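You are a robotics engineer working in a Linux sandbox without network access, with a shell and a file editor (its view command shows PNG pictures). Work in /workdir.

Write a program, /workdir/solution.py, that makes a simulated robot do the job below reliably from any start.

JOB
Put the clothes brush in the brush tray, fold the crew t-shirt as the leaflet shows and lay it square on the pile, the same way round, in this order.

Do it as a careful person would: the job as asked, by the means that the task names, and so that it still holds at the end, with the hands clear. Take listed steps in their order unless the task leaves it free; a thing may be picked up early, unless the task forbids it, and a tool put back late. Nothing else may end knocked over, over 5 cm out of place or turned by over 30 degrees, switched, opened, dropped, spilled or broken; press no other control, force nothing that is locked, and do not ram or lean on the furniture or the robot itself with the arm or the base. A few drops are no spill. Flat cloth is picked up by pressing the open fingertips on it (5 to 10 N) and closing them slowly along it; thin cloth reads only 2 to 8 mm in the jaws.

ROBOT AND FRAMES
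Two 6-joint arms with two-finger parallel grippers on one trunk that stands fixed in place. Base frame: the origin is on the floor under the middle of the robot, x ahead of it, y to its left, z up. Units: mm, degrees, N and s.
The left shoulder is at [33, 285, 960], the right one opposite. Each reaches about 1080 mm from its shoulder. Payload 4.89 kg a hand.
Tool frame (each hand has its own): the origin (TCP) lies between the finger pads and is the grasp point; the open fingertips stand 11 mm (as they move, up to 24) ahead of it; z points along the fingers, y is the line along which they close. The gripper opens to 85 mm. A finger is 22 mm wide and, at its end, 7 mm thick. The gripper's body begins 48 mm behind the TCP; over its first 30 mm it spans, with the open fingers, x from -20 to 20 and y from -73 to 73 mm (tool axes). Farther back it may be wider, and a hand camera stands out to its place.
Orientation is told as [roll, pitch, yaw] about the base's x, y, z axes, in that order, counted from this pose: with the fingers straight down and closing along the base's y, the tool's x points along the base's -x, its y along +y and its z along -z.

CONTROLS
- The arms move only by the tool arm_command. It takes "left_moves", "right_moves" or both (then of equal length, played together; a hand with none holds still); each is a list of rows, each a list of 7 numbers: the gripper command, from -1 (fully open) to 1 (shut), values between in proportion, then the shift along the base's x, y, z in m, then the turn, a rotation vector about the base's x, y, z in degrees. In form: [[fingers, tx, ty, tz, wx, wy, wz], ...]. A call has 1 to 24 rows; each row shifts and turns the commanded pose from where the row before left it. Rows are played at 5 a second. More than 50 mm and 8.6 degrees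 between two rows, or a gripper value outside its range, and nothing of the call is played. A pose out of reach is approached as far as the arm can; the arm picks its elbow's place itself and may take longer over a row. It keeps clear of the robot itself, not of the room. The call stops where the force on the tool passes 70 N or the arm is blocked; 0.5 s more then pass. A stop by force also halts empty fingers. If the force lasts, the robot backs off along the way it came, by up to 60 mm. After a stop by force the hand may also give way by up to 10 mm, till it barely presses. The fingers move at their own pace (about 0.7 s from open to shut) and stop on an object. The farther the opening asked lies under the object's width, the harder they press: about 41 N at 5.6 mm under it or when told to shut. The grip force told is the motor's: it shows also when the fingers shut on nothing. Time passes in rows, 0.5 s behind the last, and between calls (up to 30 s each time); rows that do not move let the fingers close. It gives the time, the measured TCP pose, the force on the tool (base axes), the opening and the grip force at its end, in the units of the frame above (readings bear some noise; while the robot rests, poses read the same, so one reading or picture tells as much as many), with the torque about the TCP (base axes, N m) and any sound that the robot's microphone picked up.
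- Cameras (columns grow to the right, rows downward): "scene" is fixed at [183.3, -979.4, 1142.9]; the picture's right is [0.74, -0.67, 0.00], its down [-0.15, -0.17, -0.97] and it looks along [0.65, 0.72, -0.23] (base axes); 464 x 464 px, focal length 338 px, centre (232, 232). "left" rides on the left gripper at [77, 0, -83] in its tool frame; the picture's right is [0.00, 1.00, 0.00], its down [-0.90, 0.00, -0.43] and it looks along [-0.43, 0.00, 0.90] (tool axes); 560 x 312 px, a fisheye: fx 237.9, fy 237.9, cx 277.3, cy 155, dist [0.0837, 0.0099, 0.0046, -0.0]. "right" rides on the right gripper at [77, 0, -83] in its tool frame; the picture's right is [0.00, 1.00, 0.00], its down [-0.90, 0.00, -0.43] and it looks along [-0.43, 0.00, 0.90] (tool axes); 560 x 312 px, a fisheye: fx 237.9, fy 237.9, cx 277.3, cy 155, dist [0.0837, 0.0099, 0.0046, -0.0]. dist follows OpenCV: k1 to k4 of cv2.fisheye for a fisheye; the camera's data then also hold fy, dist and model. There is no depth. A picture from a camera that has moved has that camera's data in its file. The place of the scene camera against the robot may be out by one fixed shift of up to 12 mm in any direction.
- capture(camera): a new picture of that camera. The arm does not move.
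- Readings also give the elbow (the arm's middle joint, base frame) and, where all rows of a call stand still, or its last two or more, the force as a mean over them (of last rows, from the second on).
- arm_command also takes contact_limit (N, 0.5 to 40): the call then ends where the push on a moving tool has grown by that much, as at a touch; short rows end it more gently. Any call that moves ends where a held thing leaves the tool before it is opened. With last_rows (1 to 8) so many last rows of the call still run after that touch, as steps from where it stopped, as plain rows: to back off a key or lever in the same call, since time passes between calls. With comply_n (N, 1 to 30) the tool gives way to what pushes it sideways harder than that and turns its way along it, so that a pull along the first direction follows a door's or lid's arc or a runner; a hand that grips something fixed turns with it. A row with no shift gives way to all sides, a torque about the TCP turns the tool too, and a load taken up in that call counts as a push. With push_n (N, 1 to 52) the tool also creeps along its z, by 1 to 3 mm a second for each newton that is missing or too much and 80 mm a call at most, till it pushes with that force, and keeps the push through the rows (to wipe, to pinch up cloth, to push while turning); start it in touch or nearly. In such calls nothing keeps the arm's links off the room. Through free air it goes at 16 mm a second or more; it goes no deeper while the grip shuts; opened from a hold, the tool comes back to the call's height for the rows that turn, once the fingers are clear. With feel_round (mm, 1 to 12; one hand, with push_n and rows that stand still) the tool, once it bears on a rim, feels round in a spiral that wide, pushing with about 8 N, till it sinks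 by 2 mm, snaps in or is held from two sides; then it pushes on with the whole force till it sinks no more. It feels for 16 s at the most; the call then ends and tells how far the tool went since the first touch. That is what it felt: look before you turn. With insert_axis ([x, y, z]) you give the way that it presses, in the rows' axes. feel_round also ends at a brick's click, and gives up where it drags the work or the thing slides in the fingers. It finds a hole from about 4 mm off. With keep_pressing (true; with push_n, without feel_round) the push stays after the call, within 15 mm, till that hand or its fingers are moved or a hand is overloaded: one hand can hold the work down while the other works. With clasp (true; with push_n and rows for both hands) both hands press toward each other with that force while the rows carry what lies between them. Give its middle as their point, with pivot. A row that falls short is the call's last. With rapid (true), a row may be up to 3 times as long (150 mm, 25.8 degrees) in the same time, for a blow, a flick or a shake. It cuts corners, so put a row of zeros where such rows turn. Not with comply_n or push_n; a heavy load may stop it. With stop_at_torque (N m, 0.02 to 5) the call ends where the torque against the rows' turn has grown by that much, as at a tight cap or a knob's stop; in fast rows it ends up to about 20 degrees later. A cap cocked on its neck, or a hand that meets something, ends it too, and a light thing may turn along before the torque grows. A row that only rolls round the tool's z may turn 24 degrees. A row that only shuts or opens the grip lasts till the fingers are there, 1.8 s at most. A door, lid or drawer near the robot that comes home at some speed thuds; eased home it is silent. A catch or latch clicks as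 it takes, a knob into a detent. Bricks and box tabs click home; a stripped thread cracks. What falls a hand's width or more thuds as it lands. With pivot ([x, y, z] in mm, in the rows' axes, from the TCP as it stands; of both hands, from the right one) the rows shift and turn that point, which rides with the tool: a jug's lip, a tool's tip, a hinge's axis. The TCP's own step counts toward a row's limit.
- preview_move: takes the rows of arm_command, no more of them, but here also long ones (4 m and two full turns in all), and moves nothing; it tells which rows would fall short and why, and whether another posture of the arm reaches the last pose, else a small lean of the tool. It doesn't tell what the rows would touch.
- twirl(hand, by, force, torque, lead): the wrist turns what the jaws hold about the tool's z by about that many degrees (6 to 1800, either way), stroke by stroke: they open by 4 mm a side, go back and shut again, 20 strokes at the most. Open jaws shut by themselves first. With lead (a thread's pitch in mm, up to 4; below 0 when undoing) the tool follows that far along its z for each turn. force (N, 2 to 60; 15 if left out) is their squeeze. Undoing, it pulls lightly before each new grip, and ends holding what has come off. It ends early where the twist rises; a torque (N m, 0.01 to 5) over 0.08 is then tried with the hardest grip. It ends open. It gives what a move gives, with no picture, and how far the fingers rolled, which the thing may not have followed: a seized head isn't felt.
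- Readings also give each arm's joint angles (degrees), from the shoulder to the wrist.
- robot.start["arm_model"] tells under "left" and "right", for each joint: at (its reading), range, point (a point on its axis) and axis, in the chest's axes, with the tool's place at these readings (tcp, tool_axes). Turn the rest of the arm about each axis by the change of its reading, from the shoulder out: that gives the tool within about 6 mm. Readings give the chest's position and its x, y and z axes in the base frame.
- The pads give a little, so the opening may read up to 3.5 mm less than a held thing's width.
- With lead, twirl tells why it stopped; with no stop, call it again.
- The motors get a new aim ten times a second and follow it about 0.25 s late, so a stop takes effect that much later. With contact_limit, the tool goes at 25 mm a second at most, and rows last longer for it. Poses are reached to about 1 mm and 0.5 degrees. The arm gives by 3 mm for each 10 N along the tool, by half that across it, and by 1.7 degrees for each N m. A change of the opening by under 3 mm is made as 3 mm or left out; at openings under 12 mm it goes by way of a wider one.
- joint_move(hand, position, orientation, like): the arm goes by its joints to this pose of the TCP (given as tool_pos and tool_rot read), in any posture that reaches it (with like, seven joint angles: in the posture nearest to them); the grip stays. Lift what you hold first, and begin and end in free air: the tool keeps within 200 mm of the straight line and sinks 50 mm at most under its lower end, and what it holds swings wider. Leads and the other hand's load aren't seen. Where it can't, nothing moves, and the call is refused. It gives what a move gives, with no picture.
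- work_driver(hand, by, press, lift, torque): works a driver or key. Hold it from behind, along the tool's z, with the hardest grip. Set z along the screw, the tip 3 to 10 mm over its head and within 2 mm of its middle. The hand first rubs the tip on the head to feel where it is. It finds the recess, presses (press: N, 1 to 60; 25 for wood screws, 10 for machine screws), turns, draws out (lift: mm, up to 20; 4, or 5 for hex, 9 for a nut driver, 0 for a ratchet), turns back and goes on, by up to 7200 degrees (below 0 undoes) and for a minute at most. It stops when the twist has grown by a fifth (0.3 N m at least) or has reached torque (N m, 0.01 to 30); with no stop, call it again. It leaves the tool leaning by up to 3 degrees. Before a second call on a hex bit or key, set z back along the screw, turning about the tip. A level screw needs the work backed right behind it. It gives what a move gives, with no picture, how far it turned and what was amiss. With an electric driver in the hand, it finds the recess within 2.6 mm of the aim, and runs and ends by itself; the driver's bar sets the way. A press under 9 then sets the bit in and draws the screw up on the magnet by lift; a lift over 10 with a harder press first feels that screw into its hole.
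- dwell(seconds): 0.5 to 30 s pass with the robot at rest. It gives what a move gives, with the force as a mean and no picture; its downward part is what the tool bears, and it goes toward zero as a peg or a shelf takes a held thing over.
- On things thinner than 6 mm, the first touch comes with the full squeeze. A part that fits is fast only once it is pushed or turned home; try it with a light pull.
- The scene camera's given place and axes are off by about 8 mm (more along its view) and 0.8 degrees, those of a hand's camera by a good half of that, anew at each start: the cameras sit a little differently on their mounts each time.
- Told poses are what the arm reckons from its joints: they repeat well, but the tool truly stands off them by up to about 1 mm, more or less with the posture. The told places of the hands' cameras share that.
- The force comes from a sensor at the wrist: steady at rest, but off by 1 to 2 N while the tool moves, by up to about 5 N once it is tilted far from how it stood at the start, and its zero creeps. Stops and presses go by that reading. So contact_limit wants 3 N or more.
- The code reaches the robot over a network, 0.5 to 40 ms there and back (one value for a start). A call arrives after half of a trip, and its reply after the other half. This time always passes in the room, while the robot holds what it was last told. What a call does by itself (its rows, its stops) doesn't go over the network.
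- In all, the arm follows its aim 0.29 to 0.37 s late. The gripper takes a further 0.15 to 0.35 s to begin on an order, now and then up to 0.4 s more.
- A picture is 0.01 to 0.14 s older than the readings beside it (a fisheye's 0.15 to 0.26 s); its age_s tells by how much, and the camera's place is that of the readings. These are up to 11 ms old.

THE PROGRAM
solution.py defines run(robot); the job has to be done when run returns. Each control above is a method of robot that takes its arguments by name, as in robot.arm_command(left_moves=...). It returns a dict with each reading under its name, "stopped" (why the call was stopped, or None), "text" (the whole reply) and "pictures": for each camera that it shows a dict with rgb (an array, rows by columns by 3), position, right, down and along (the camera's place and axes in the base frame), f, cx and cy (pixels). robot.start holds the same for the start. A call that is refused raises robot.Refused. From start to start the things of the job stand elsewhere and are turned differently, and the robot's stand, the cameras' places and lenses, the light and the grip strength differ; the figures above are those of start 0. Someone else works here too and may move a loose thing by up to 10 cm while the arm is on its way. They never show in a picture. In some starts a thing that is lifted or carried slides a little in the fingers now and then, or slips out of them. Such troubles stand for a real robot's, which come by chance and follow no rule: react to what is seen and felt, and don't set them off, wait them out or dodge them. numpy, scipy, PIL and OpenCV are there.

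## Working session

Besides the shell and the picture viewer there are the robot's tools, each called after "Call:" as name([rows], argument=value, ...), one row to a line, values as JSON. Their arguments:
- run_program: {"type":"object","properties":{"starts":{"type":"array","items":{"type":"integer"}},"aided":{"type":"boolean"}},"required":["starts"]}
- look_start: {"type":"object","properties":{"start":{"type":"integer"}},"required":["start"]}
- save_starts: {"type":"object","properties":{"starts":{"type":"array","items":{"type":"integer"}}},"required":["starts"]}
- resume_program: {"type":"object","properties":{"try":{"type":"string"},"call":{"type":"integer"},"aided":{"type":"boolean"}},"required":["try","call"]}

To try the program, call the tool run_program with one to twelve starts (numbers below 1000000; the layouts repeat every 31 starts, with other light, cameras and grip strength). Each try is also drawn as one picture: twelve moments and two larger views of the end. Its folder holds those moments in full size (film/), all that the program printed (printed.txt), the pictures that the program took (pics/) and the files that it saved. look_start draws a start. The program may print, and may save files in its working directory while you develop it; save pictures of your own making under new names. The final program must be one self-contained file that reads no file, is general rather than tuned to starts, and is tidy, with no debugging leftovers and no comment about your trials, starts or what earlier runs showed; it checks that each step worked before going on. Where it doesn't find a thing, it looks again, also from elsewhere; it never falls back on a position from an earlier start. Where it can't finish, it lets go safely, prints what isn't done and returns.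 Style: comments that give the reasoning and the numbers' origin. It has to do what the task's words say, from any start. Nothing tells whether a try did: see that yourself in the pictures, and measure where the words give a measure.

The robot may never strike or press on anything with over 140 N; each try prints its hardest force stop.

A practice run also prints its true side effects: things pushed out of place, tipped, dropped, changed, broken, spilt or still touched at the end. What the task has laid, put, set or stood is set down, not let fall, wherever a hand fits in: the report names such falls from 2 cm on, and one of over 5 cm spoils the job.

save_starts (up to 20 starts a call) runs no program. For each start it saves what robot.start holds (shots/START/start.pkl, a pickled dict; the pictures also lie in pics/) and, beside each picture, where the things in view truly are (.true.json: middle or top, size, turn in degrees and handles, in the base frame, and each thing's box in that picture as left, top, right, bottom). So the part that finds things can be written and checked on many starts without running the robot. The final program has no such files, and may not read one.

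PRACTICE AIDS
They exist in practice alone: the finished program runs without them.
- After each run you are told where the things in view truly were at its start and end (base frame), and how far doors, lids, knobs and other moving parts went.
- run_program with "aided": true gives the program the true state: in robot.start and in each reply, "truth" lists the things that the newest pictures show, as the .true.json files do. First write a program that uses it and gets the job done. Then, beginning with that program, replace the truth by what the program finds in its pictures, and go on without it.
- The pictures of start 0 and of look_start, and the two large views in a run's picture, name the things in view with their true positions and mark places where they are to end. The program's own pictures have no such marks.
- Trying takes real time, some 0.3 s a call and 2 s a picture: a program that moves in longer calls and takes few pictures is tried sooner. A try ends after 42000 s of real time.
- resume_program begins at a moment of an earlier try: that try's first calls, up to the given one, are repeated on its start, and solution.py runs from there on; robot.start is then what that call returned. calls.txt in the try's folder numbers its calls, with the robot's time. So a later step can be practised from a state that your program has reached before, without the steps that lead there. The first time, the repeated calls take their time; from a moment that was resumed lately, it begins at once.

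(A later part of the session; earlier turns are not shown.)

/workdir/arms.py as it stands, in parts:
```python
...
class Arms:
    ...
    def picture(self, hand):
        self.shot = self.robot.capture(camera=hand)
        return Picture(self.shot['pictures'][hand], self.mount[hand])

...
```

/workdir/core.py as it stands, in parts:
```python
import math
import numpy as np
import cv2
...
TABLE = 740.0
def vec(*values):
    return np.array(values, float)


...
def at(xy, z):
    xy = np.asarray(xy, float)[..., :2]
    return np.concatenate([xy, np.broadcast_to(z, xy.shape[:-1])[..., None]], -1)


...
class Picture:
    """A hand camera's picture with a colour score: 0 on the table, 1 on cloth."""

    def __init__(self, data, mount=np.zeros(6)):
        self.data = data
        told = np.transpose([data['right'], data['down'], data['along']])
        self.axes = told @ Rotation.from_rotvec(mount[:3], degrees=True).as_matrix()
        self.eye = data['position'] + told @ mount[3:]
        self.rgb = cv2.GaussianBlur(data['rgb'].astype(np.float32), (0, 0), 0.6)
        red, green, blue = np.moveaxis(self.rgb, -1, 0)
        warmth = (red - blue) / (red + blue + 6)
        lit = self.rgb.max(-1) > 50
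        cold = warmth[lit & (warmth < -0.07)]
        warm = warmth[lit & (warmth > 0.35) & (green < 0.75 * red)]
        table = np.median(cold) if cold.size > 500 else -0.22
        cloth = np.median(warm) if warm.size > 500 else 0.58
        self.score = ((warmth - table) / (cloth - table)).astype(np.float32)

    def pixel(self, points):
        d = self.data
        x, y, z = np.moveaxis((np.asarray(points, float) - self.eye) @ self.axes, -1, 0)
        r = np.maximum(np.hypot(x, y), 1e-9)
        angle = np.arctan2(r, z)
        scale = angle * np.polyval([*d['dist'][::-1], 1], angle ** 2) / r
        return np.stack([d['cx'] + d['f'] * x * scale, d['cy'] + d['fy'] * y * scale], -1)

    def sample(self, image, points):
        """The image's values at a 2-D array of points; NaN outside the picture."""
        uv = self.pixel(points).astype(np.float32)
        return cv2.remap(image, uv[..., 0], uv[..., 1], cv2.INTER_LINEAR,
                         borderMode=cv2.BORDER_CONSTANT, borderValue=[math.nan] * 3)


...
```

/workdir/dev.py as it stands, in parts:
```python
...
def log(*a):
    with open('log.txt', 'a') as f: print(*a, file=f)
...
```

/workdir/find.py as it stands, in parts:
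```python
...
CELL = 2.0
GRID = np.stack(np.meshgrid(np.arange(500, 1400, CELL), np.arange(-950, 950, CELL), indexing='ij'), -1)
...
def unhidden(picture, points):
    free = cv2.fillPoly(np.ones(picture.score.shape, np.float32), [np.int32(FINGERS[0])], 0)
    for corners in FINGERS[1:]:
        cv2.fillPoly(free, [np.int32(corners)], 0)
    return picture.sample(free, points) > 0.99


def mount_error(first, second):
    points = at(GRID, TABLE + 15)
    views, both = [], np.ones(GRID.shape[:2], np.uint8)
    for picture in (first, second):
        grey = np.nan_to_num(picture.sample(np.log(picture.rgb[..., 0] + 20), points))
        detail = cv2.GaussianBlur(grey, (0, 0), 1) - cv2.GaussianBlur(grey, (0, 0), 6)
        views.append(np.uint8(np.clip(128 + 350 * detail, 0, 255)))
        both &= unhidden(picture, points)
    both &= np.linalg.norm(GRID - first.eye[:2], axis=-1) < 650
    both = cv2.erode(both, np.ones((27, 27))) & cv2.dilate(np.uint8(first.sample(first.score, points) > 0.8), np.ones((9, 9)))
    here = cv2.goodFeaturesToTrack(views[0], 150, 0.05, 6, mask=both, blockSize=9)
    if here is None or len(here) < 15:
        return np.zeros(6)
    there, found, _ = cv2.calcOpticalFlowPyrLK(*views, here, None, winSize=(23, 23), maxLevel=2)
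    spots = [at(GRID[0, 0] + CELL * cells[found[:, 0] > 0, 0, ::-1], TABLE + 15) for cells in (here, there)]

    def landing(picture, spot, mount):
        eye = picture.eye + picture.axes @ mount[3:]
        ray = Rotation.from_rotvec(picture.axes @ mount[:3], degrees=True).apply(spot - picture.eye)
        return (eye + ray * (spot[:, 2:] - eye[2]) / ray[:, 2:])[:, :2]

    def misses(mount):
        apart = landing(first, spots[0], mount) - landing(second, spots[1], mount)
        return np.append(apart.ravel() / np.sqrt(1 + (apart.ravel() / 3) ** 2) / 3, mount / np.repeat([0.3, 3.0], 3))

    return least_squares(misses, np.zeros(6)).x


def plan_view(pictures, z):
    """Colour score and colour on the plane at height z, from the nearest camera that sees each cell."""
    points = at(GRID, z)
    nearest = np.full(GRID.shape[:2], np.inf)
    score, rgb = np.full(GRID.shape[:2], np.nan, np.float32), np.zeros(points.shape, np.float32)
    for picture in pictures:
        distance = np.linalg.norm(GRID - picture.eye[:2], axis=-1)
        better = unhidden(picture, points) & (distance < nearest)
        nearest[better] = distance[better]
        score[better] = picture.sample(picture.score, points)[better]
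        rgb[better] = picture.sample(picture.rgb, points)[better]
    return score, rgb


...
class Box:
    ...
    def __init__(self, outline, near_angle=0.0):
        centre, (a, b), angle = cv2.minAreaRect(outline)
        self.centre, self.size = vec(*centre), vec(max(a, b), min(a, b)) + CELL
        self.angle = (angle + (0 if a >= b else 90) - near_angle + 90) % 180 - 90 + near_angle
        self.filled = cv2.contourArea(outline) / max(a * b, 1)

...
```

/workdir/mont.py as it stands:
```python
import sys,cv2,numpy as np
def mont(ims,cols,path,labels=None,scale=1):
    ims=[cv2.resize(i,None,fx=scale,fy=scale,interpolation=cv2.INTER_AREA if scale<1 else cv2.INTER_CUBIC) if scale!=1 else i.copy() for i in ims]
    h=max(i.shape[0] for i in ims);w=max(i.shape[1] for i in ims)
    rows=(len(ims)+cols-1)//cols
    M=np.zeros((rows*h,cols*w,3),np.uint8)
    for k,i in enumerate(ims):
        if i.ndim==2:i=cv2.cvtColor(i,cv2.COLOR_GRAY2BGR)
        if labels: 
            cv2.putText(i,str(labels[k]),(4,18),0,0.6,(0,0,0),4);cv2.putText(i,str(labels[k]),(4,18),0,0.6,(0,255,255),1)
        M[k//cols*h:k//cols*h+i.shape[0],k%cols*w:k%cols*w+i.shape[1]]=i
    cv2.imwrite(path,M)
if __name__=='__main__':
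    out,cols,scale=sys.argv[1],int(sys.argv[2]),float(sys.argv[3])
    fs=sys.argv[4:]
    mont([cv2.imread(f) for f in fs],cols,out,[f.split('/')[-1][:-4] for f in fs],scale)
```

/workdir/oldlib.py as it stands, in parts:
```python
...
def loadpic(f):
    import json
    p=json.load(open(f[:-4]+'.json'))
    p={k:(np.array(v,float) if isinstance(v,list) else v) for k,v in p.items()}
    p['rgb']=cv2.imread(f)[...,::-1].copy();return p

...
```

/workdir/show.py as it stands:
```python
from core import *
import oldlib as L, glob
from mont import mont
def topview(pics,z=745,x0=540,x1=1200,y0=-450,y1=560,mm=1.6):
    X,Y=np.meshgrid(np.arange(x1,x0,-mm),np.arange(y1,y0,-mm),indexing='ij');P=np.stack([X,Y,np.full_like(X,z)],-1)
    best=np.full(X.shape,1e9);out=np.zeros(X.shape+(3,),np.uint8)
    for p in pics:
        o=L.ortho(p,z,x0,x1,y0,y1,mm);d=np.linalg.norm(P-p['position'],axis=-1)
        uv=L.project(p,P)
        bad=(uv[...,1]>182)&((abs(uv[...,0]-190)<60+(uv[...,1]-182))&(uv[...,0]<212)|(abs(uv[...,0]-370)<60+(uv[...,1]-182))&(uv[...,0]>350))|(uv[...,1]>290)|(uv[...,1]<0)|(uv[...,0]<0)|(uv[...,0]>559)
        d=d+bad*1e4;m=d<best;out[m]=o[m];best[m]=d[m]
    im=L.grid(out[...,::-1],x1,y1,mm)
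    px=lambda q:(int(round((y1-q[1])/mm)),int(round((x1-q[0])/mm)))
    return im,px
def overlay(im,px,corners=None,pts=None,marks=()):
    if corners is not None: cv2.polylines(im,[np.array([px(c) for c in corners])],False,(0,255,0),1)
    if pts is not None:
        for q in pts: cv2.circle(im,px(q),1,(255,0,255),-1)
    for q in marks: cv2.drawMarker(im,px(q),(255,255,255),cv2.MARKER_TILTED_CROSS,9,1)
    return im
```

```bash
cd /workdir && cat > t5.py <<'E'
import glob,json,cv2,numpy as np
from mont import mont
ims=[];lab=[]
for s in (0,1,2,9,14,19,23,24):
    fs=sorted(glob.glob(f'runs/012_start{s}/pics/*.png'))
    for h in ('left','right'):
        f=[f for f in fs if f.endswith(h+'.png')][2]
        ims.append(cv2.imread(f)[150:312,90:470]);lab.append(f'{s}{h}')
mont(ims,4,'v/a.png',lab,1.2)
E
python3 t5.py; cat t3.py | head -30; grep -n "def loadpic" -A12 oldlib.py
```

```text
exec(open('core.py').read()+open('arms.py').read()+open('find.py').read())
from show import topview,overlay,mont,L,glob
import time,ast,json
np.set_printoptions(precision=0, suppress=True, linewidth=200)
for r,e,le in (('31',600,650),('60',600,700),('37',650,800),('54',650,850)):
    fs=sorted(glob.glob(f'runs/011_start{r}/pics/*_[lr]*.png'))[4:]
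    print('==',r)
    for f in fs[:26]:
        P=Picture(L.loadpic(f)); t=find_tray([P],e,le) if 'left' in f else None; b=find_brush(P)
        print(f[-14:-4],P.eye,'tray',None if t is None else np.r_[t.centre,t.angle,t.size],'brush',None if b is None else np.r_[b[0],b[1]])
44:def loadpic(f):
45-    import json
46-    p=json.load(open(f[:-4]+'.json'))
47-    p={k:(np.array(v,float) if isinstance(v,list) else v) for k,v in p.items()}
48-    p['rgb']=cv2.imread(f)[...,::-1].copy();return p
49-
50-BASE={'left':np.array([60.,420,960]),'right':np.array([60.,-420,960])}
51-def stretch(h,p,R):
52-    "shoulder to wrist-1 distance (817 at most)"
53-    w=np.asarray(p,float)-242*R[:,2]-BASE[h];r=np.hypot(w[0],w[1])
54-    a=math.atan2(w[1],w[0])+(1 if h=='left' else -1)*math.asin(134/r)
55-    n=np.array([-math.sin(a),math.cos(a),0]);k=np.cross(R[:,2],n);k/=np.linalg.norm(k)
56-    v=w-n*(w@n)-100*k
```

View /workdir/v/a.png

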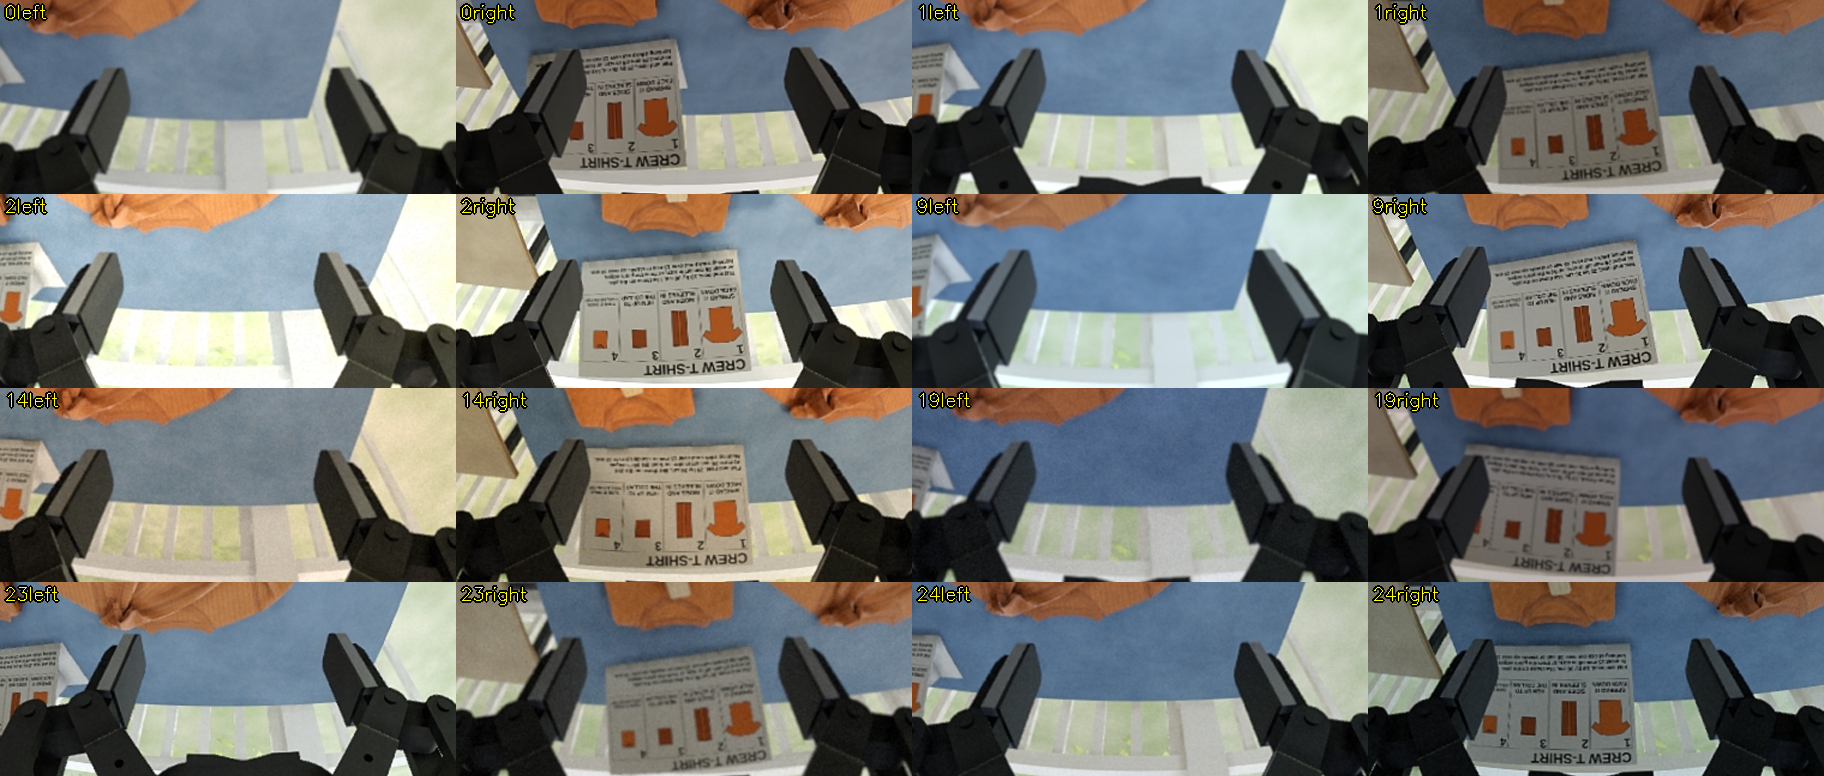

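```bash
cd /workdir && cp job.py job_012.py && python3 - <<'E'
s=open('find.py').read()
a=s.index('def mount_error');b=s.index('def plan_view')
s=s[:a]+'''def mount_error(first, second):
    points = at(GRID, TABLE + 15)
    views, both = [], np.ones(GRID.shape[:2], np.uint8)
    for picture in (first, second):
        grey = np.nan_to_num(picture.sample(np.log(picture.rgb[..., 0] + 20), points))
        detail = cv2.GaussianBlur(grey, (0, 0), 1) - cv2.GaussianBlur(grey, (0, 0), 6)
        views.append(np.uint8(np.clip(128 + 350 * detail, 0, 255)))
        both &= unhidden(picture, points)
    both &= np.linalg.norm(GRID - first.eye[:2], axis=-1) < 650
    both = cv2.erode(both, np.ones((27, 27))) & cv2.dilate(np.uint8(first.sample(first.score, points) > 0.8), np.ones((9, 9)))
    here = cv2.goodFeaturesToTrack(views[0], 150, 0.02, 6, mask=both, blockSize=9)
    spots = np.zeros((2, 0, 3))
    if here is not None and len(here) >= 10:
        there, found, _ = cv2.calcOpticalFlowPyrLK(*views, here, None, winSize=(23, 23), maxLevel=2)
        spots = [at(GRID[0, 0] + CELL * cells[found[:, 0] > 0, 0, ::-1], TABLE + 15) for cells in (here, there)]

    rise = np.gradient(np.maximum(first.rgb, second.rgb).max(-1)[222:240].mean(0))
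    jaw_column = (170 + rise[170:225].argmax() + 330 + rise[330:385].argmin()) / 2
    jaw_middle = first.eye + first.axes @ vec(0, 41, 117)

    def landing(picture, spot, mount):
        eye = picture.eye + picture.axes @ mount[3:]
        ray = (spot - picture.eye) @ Rotation.from_rotvec(picture.axes @ mount[:3], degrees=True).as_matrix().T
        return (eye + ray * (spot[:, 2:] - eye[2]) / ray[:, 2:])[:, :2]

    def misses(mount):
        apart = (landing(first, spots[0], mount) - landing(second, spots[1], mount)).ravel()
        off_middle = first.remounted(mount).pixel(jaw_middle)[0] - jaw_column
        return [*apart / np.sqrt(1 + (apart / 3) ** 2) / 3, off_middle / 0.7, *mount / np.repeat([0.3, 3.0], 3)]

    return least_squares(misses, np.zeros(6)).x


'''+s[b:]
open('find.py','w').write(s)
s=open('core.py').read()
s=s.replace('''    def __init__(self, data, mount=np.zeros(6)):
        self.data = data
        told = np.transpose([data['right'], data['down'], data['along']])
        self.axes = told @ Rotation.from_rotvec(mount[:3], degrees=True).as_matrix()
        self.eye = data['position'] + told @ mount[3:]
''','''    def __init__(self, data):
        self.data = data
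        self.axes = np.transpose([data['right'], data['down'], data['along']])
        self.eye = vec(*data['position'])
''').replace('''    def pixel(self, points):''','''    def remounted(self, mount):
        """The same picture from a camera turned (3 angles) and shifted (3 lengths) in its own axes."""
        other = copy.copy(self)
        other.axes = self.axes @ Rotation.from_rotvec(mount[:3], degrees=True).as_matrix()
        other.eye = self.eye + self.axes @ mount[3:]
        return other

    def pixel(self, points):''').replace('import math\n','import copy\nimport math\n',1)
open('core.py','w').write(s)
s=open('arms.py').read()
s=s.replace("Picture(self.shot['pictures'][hand], self.mount[hand])","Picture(self.shot['pictures'][hand]).remounted(self.mount[hand])")
open('arms.py','w').write(s)
E
cat > t6.py <<'E'
exec(open('core.py').read()+open('arms.py').read()+open('find.py').read())
import oldlib as L,glob,re
np.set_printoptions(precision=2, suppress=True, linewidth=200)
for s in (0,1,2,6,7,9,10,11,14,19,23,24):
    fs=sorted(glob.glob(f'runs/012_start{s}/pics/*.png'))
    old=[l for l in open(f'runs/012_start{s}/log.txt') if l.startswith('mount')][0]
    print(s,old.strip()[:-18])
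    for h in ('left','right'):
        f=[f for f in fs if f.endswith(h+'.png')][1:3]
        a,b=Picture(L.loadpic(f[1])),Picture(L.loadpic(f[0]))
        rise = np.gradient(np.maximum(a.rgb, b.rgb).max(-1)[222:240].mean(0))
        print('    ',h,mount_error(a,b),170+rise[170:225].argmax(),330+rise[330:385].argmin(),round(a.data['cx'],1))
E
python3 t6.py
```

```text
0 mount [0.2, 0.0, 0.0, 1.06, -2.03, -1.24] [-0.42, 0.2, 0.13, -0.31, 3.74, 2.59]
     left [ 0.3   0.06  0.19 -1.   -1.17 -0.56] 198 361 277.3
     right [-0.36  0.27  0.28 -2.1   4.21  3.11] 197 365 277.3
1 mount [-0.04, -0.02, -0.01, -0.44, 0.04, 0.06] [0.12, -0.02, -0.01, -0.83, -3.63, -2.21]
     left [-0.02 -0.04 -0.02 -0.3  -0.    0.13] 198 358 277.3
     right [ 0.15  0.03  0.11 -2.08 -3.24 -1.72] 205 358 277.3
2 mount [0.12, 0.16, 0.1, 3.09, 0.12, 0.17] [0.39, -0.02, -0.01, 2.71, -2.83, -1.73]
     left [0.14 0.16 0.19 2.56 0.34 0.33] 192 352 277.3
     right [ 0.39 -0.03  0.06  2.14 -2.95 -1.77] 195 352 277.3
6 mount [-0.13, 0.1, 0.06, 0.81, 1.64, 1.13] [0.09, 0.22, 0.15, 3.31, -0.26, -0.08]
     left [-0.04  0.1   0.13  0.08  2.33  1.71] 193 361 277.3
     right [ 0.05  0.53  0.66 -4.03 -0.23  0.52] 220 349 277.3
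7 mount [-0.14, -0.18, -0.12, -2.24, 1.29, 0.91] [0.01, 0.38, 0.25, 3.95, -1.37, -0.78]
     left [-0.   -0.14  0.01 -3.71  2.16  1.68] 203 368 277.3
     right [ 0.02  0.42  0.28  3.35 -1.23 -0.58] 190 349 277.3
9 mount [0.0, 0.0, 0.0, 0.0, 0.0, 0.0] [0.2, 0.27, 0.18, 3.28, -0.69, -0.36]
     left [-0.28  0.11  0.22 -1.82  4.62  3.22] 193 369 277.3
     right [ 0.21  0.27  0.18  3.3  -0.73 -0.34] 191 349 277.3
10 mount [0.0, 0.0, 0.0, 0.0, 0.0, 0.0] [-0.18, -0.07, -0.03, 0.8, -0.08, 0.04]
     left [-0.08  0.11  0.14  1.55  2.38  1.62] 194 354 277.3
     right [-0.22 -0.09 -0.12  1.73 -0.59 -0.15] 196 352 277.3
11 mount [0.18, 0.01, 0.01, 1.05, 0.48, 0.49] [-0.21, 0.59, 0.39, 5.92, 0.06, 0.25]
     left [ 0.32  0.1   0.2  -0.83  1.43  1.37] 197 361 277.3
     right [-0.22  0.62  0.45  5.05  0.12  0.27] 186 345 277.3
14 mount [-0.19, 0.36, 0.23, 4.98, 1.17, 0.84] [-0.32, -0.31, -0.2, -1.75, 2.02, 1.45]
     left [-0.21  0.37  0.31  4.43  0.99  0.69] 184 351 277.3
     right [-0.31 -0.3  -0.16 -2.09  2.    1.58] 200 365 277.3
19 mount [0.0, 0.0, 0.0, 0.0, 0.0, 0.0] [0.2, -0.26, -0.17, 0.64, -1.91, -1.12]
     left [0.18 0.14 0.14 2.51 0.78 0.66] 192 352 277.3
     right [ 0.24 -0.4  -0.35  3.48 -2.08 -1.05] 191 352 277.3
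23 mount [0.11, 0.03, 0.02, -1.26, -2.13, -1.22] [-0.25, 0.15, 0.1, 0.75, 1.88, 1.3]
     left [ 0.11 -0.16 -0.42  3.78 -2.5  -0.88] 176 363 277.3
     right [-0.32  0.18  0.26 -0.67  1.3   1.06] 198 359 277.3
24 mount [0.01, 0.3, 0.2, 1.64, 0.08, 0.11] [0.51, 0.06, 0.04, 0.82, -2.85, -1.72]
     left [ 0.05  0.39  0.4  -0.75  0.18  0.31] 197 359 277.3
     right [ 0.56  0.06  0.08  0.39 -2.73 -1.51] 198 355 277.3
```

```bash
cd /workdir && python3 - <<'E'
s=open('find.py').read()
old=s[s.index("    rise = np.gradient"):s.index("    jaw_middle =")]
s=s.replace(old,'''    light = np.maximum(first.rgb, second.rgb).max(-1)[222:240].mean(0)
    dark = np.flatnonzero(light < 0.6 * np.percentile(light[225:330], 20))
    jaw_column = (dark[dark < 277].max(initial=197) - 0 + dark[dark > 277].min(initial=357)) / 2
''')
s=s.replace("dark[dark < 277].max(initial=197) - 0 + dark[dark > 277].min(initial=357)","dark[dark < 277].max(initial=0) + dark[dark > 277].min(initial=554)")
open('find.py','w').write(s)
s=open('t6.py').read()
s=s.replace("rise = np.gradient(np.maximum(a.rgb, b.rgb).max(-1)[222:240].mean(0))","light = np.maximum(a.rgb, b.rgb).max(-1)[222:240].mean(0);dark = np.flatnonzero(light < 0.6 * np.percentile(light[225:330], 20))").replace("170+rise[170:225].argmax(),330+rise[330:385].argmin(),round(a.data['cx'],1)","dark[dark < 277].max(initial=0),dark[dark > 277].min(initial=554),light[225:330].min(),light[165:185].mean()").replace("print(s,old.strip()[:-18])","")
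open('t6.py','w').write(s)
E
python3 t6.py
```

```text
     left [ 0.3   0.06  0.19 -1.   -1.17 -0.56] 197 362 147.20871 100.91845
     right [-0.35  0.28  0.33 -2.55  4.27  3.22] 195 369 127.08013 46.10134
     left [-0.02 -0.04 -0.02 -0.3  -0.    0.13] 196 360 154.72578 78.466515
     right [ 0.15  0.03  0.11 -2.08 -3.24 -1.72] 204 359 105.44813 48.4893
     left [0.15 0.15 0.17 2.81 0.41 0.37] 190 353 194.25299 99.07498
     right [ 0.37 -0.02  0.09  1.9  -3.05 -1.83] 194 354 168.1859 72.73776
     left [-0.04  0.06  0.05  1.06  2.38  1.74] 187 363 139.37756 69.54698
     right [ 0.11  0.24  0.16  3.06 -0.27 -0.04] 191 350 149.03279 57.618202
     left [-0.01 -0.15 -0.01 -3.46  2.13  1.64] 199 371 128.2409 90.193695
     right [ 0.02  0.42  0.28  3.35 -1.23 -0.58] 189 350 130.49875 50.157158
     left [-0.28  0.11  0.22 -1.82  4.62  3.22] 191 371 167.4881 75.97186
     right [ 0.21  0.27  0.2   3.06 -0.7  -0.34] 188 353 131.20724 54.39509
     left [-0.07  0.1   0.12  1.8   2.4   1.63] 191 356 133.39372 58.71598
     right [-0.22 -0.08 -0.08  1.27 -0.55 -0.16] 196 354 130.93219 48.086815
     left [ 0.32  0.09  0.17 -0.59  1.39  1.32] 194 363 128.42593 69.27953
     right [-0.22  0.62  0.45  5.05  0.12  0.27] 184 347 139.02464 51.834297
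     left [-0.21  0.37  0.29  4.67  0.98  0.7 ] 182 352 134.22998 63.70991
     right [-0.31 -0.29 -0.12 -2.56  2.02  1.62] 199 368 158.55377 54.5084
     left [0.17 0.12 0.1  3.   0.72 0.63] 189 353 132.57887 50.865772
     right [ 0.24 -0.4  -0.35  3.48 -2.08 -1.05] 190 353 107.550064 34.576294
     left [ 0.02  0.17  0.19 -3.84 -2.71 -1.42] 206 363 156.49297 106.51302
     right [-0.33  0.18  0.29 -0.89  1.23  1.05] 196 362 132.10577 50.69724
     left [ 0.05  0.38  0.38 -0.52  0.19  0.3 ] 195 360 136.86888 95.07569
     right [ 0.55  0.07  0.11  0.14 -2.79 -1.54] 196 358 106.29503 44.639503
```

```bash
cd /workdir && cat q1.py; for s in 0 1 2 3 4 5 7 14; do echo == $s; cut -c1-230 runs/015_start$s/log.txt | grep -v truth | tail -7; done
```

```text
def run(robot):
    job = Job(robot); arms = job.arms; n = start_no() % 4
    c = next(t for t in truth(robot.start) if 'orange' in t['name'])['centre']
    neck = Frame(1043 + c[0] - 845, 62 + c[1] - 15, 1.3)
    shoulder, tab = neck(-157, 64), at(neck(137.5, 106), TABLE + 28)
    tab_turn = leaning('right', tab, neck.angle, neck.angle + 19, least=25)
    yaw = neck.angle + 12
    job.press({'left': (shoulder, leaning('left', at(shoulder, TABLE), yaw, yaw, least=20)), 'right': (tab, tab_turn)}, TABLE, 40, 2, 6.5, ('right',))
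    def step(dz, gap=None):
        arms.go(**{h: (arms.tip(h) + dz * UP, None, gap) for h in HANDS}); rep(arms, f'step {dz} {gap}')
    if n == 0:
        step(0.6, 0); step(0.6); step(0.6)
    if n == 1:
        step(1.2, 0); step(0); step(0)
    if n == 2:
        step(0.6, 20); step(0.6, 0); step(0.6)
    if n == 3:
        step(0, 14); step(1.0, 0); step(0.6)
    step(3); step(10); step(40)
    job.peek(*HANDS)
== 0
  press t=4.2 real=103 l:[975.2 218.1 745.6] F[0.7, -0.3, 1.1] gap 40.4/0.0 r:[940.2 -77.3 768.1] F[1.1, -1.4, 0.2] gap 40.4/0.1 
  press t=5.0 real=154 l:[975.2 218.  745.4] F[0.8, 0.0, 3.7] gap 40.4/0.7 r:[940.1 -77.3 768.2] F[0.6, -1.3, 0.2] gap 40.4/0.1 
== 1
  press t=5.4 real=148 l:[974.8 317.9 745.1] F[0.4, 0.2, 5.1] gap 40.3/0.3 r:[940.   22.4 769. ] F[0.0, -0.4, 0.4] gap 40.3/0.0 
step 1.2 0 t=6.9 real=352 l:[974.7 318.1 746.8] F[-1.0, 0.0, 6.0] gap 3.7/13.0 r:[939.7  22.4 770.2] F[0.3, 0.0, 0.3] gap 2.2/37.0 
step 0 None t=7.8 real=495 l:[974.7 318.1 746.8] F[-0.9, 0.4, 5.9] gap 3.7/12.7 r:[939.7  22.4 770.2] F[0.2, 0.0, 0.4] gap 2.2/36.5 
step 0 None t=8.7 real=600 l:[974.7 318.1 746.9] F[-0.9, 0.2, 5.7] gap 3.7/13.0 r:[939.7  22.4 770.2] F[0.2, 0.0, 0.3] gap 2.2/36.7 
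step 3 None t=9.6 real=673 l:[974.5 318.  747.2] F[0.2, 0.0, 1.8] gap 3.7/13.2 r:[939.8  22.6 773.5] F[0.0, 0.1, 0.0] gap 2.2/36.6 
step 10 None t=10.6 real=743 l:[974.5 318.  756.5] F[0.0, -0.1, 0.0] gap 3.7/12.0 r:[939.6  22.5 782.1] F[0.4, -0.2, -0.6] gap 2.2/36.5 
step 40 None t=11.5 real=826 l:[974.7 318.1 796.5] F[0.0, -0.1, 0.0] gap 3.7/11.5 r:[940.1  22.4 822.2] F[0.1, 0.0, -0.1] gap 2.2/37.1 
== 2
  press t=8.4 real=64 l:[976.  418.  745.4] F[-0.5, 0.4, 0.6] gap 40.0/0.1 r:[940.5 122.3 768.4] F[0.1, -0.9, 0.6] gap 40.0/0.1 
  press t=9.2 real=124 l:[976. 418. 745.] F[-1.0, 0.3, 3.7] gap 40.3/0.7 r:[940.4 122.3 768.4] F[0.3, -0.6, 0.4] gap 40.0/0.1 
  press t=10.0 real=202 l:[976.1 418.  744.9] F[-1.4, 0.3, 5.6] gap 40.3/0.6 r:[940.4 122.3 768.5] F[0.1, -0.6, 0.6] gap 40.0/0.1 
== 3
  press t=5.8 real=266 l:[975.2 317.4 744.1] F[-0.9, -0.5, 4.5] gap 40.4/0.2 r:[940.4  22.1 768.2] F[-0.3, -0.6, 0.5] gap 40.4/0.1 
step 0 14 t=11.4 real=827 l:[975.8 317.6 745.7] F[-0.8, 0.0, 8.0] gap 11.6/2.0 r:[940.3  22.  768.5] F[-0.3, -0.5, 0.3] gap 14.4/0.0 
step 1.0 0 t=13.0 real=928 l:[975.5 317.2 745.6] F[-0.6, 0.5, 5.8] gap 4.0/8.4 r:[940.5  22.2 769.5] F[-0.1, -0.8, 0.3] gap 2.4/34.8 
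step 0.6 None t=13.8 real=960 l:[975.6 317.2 745.6] F[-1.3, 0.3, 4.7] gap 4.0/8.5 r:[940.5  22.2 769.5] F[-0.4, -0.8, 0.4] gap 2.4/35.0 
step 3 None t=14.6 real=980 l:[975.4 317.  746.1] F[-0.7, 0.0, 0.4] gap 4.0/8.0 r:[940.3  22.1 772.5] F[-0.4, -1.1, -0.2] gap 2.4/35.4 
step 10 None t=15.4 real=1001 l:[975.5 317.1 754.9] F[-0.5, -0.3, -0.7] gap 3.6/7.2 r:[940.5  22.1 782.4] F[-1.2, -1.5, -0.3] gap 2.4/35.1 
step 40 None t=16.3 real=1024 l:[975.4 317.1 795.8] F[-1.0, -1.0, -1.0] gap 3.6/7.3 r:[940.7  22.  822.8] F[-1.0, -0.6, 0.6] gap 2.4/35.2 
== 4
  press t=6.6 real=99 l:[975.7 268.2 746.1] F[-1.0, -0.6, 1.8] gap 40.3/0.1 r:[939.8 -28.4 769.1] F[0.1, -0.2, 1.3] gap 39.7/0.1 
  press t=7.5 real=182 l:[975.6 268.1 745.5] F[-1.5, -0.7, 6.1] gap 40.3/0.8 r:[939.8 -28.4 769.2] F[0.2, -0.3, 1.1] gap 39.7/0.1 
== 5
  press t=6.3 real=214 l:[976.2 318.  744.9] F[-1.0, -0.3, 5.9] gap 40.0/0.5 r:[939.7  22.7 767.5] F[-0.7, -1.4, 0.1] gap 40.0/0.0 
step 1.2 0 t=7.8 real=431 l:[975.9 318.4 746.4] F[0.1, 0.7, 6.8] gap 3.6/15.4 r:[939.4  22.8 769. ] F[-0.8, -1.4, 0.1] gap 2.3/42.0 
step 0 None t=8.7 real=576 l:[975.9 318.4 746.4] F[0.1, 0.9, 6.8] gap 3.6/15.2 r:[939.4  22.7 768.9] F[-0.6, -1.2, 0.1] gap 2.3/41.5 
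step 0 None t=9.5 real=649 l:[975.9 318.4 746.4] F[0.0, 1.1, 6.8] gap 3.6/15.2 r:[939.4  22.7 768.9] F[-0.8, -1.1, 0.1] gap 2.3/42.0 
step 3 None t=10.4 real=713 l:[975.8 318.4 746.6] F[0.0, -0.2, 3.2] gap 3.6/14.7 r:[939.5  22.6 772. ] F[-0.7, -1.2, -0.5] gap 2.3/41.6 
step 10 None t=11.2 real=776 l:[975.4 318.3 755.6] F[-0.1, -0.1, -0.4] gap 3.6/14.6 r:[939.2  22.7 781.3] F[-1.0, -0.7, -0.7] gap 2.3/41.9 
step 40 None t=12.2 real=866 l:[975.9 318.5 795.7] F[-0.2, -0.6, -0.1] gap 3.6/14.4 r:[939.7  22.9 821.4] F[-0.2, -0.8, -0.6] gap 2.3/41.9 
== 7
  press t=4.5 real=102 l:[975.7 217.  745.1] F[-0.2, -0.1, 1.5] gap 40.3/0.0 r:[940.  -76.4 767.8] F[-1.1, 1.1, 0.7] gap 40.3/0.2 
  press t=5.4 real=195 l:[975.6 217.  744.7] F[-0.8, 0.6, 5.3] gap 40.3/0.7 r:[940.  -76.5 767.9] F[-0.9, 1.2, 0.5] gap 40.3/0.1 
== 14
  press t=4.6 real=98 l:[975.1 316.9 745.2] F[-0.5, 1.1, 4.2] gap 40.2/0.1 r:[939.7  22.4 768.6] F[-0.4, -0.4, -0.6] gap 39.9/0.1 
  press t=5.5 real=155 l:[975.  316.9 745.1] F[-0.2, 1.5, 5.2] gap 40.2/0.4 r:[939.6  22.4 768.8] F[-0.4, -0.2, -0.3] gap 39.9/0.1 
```

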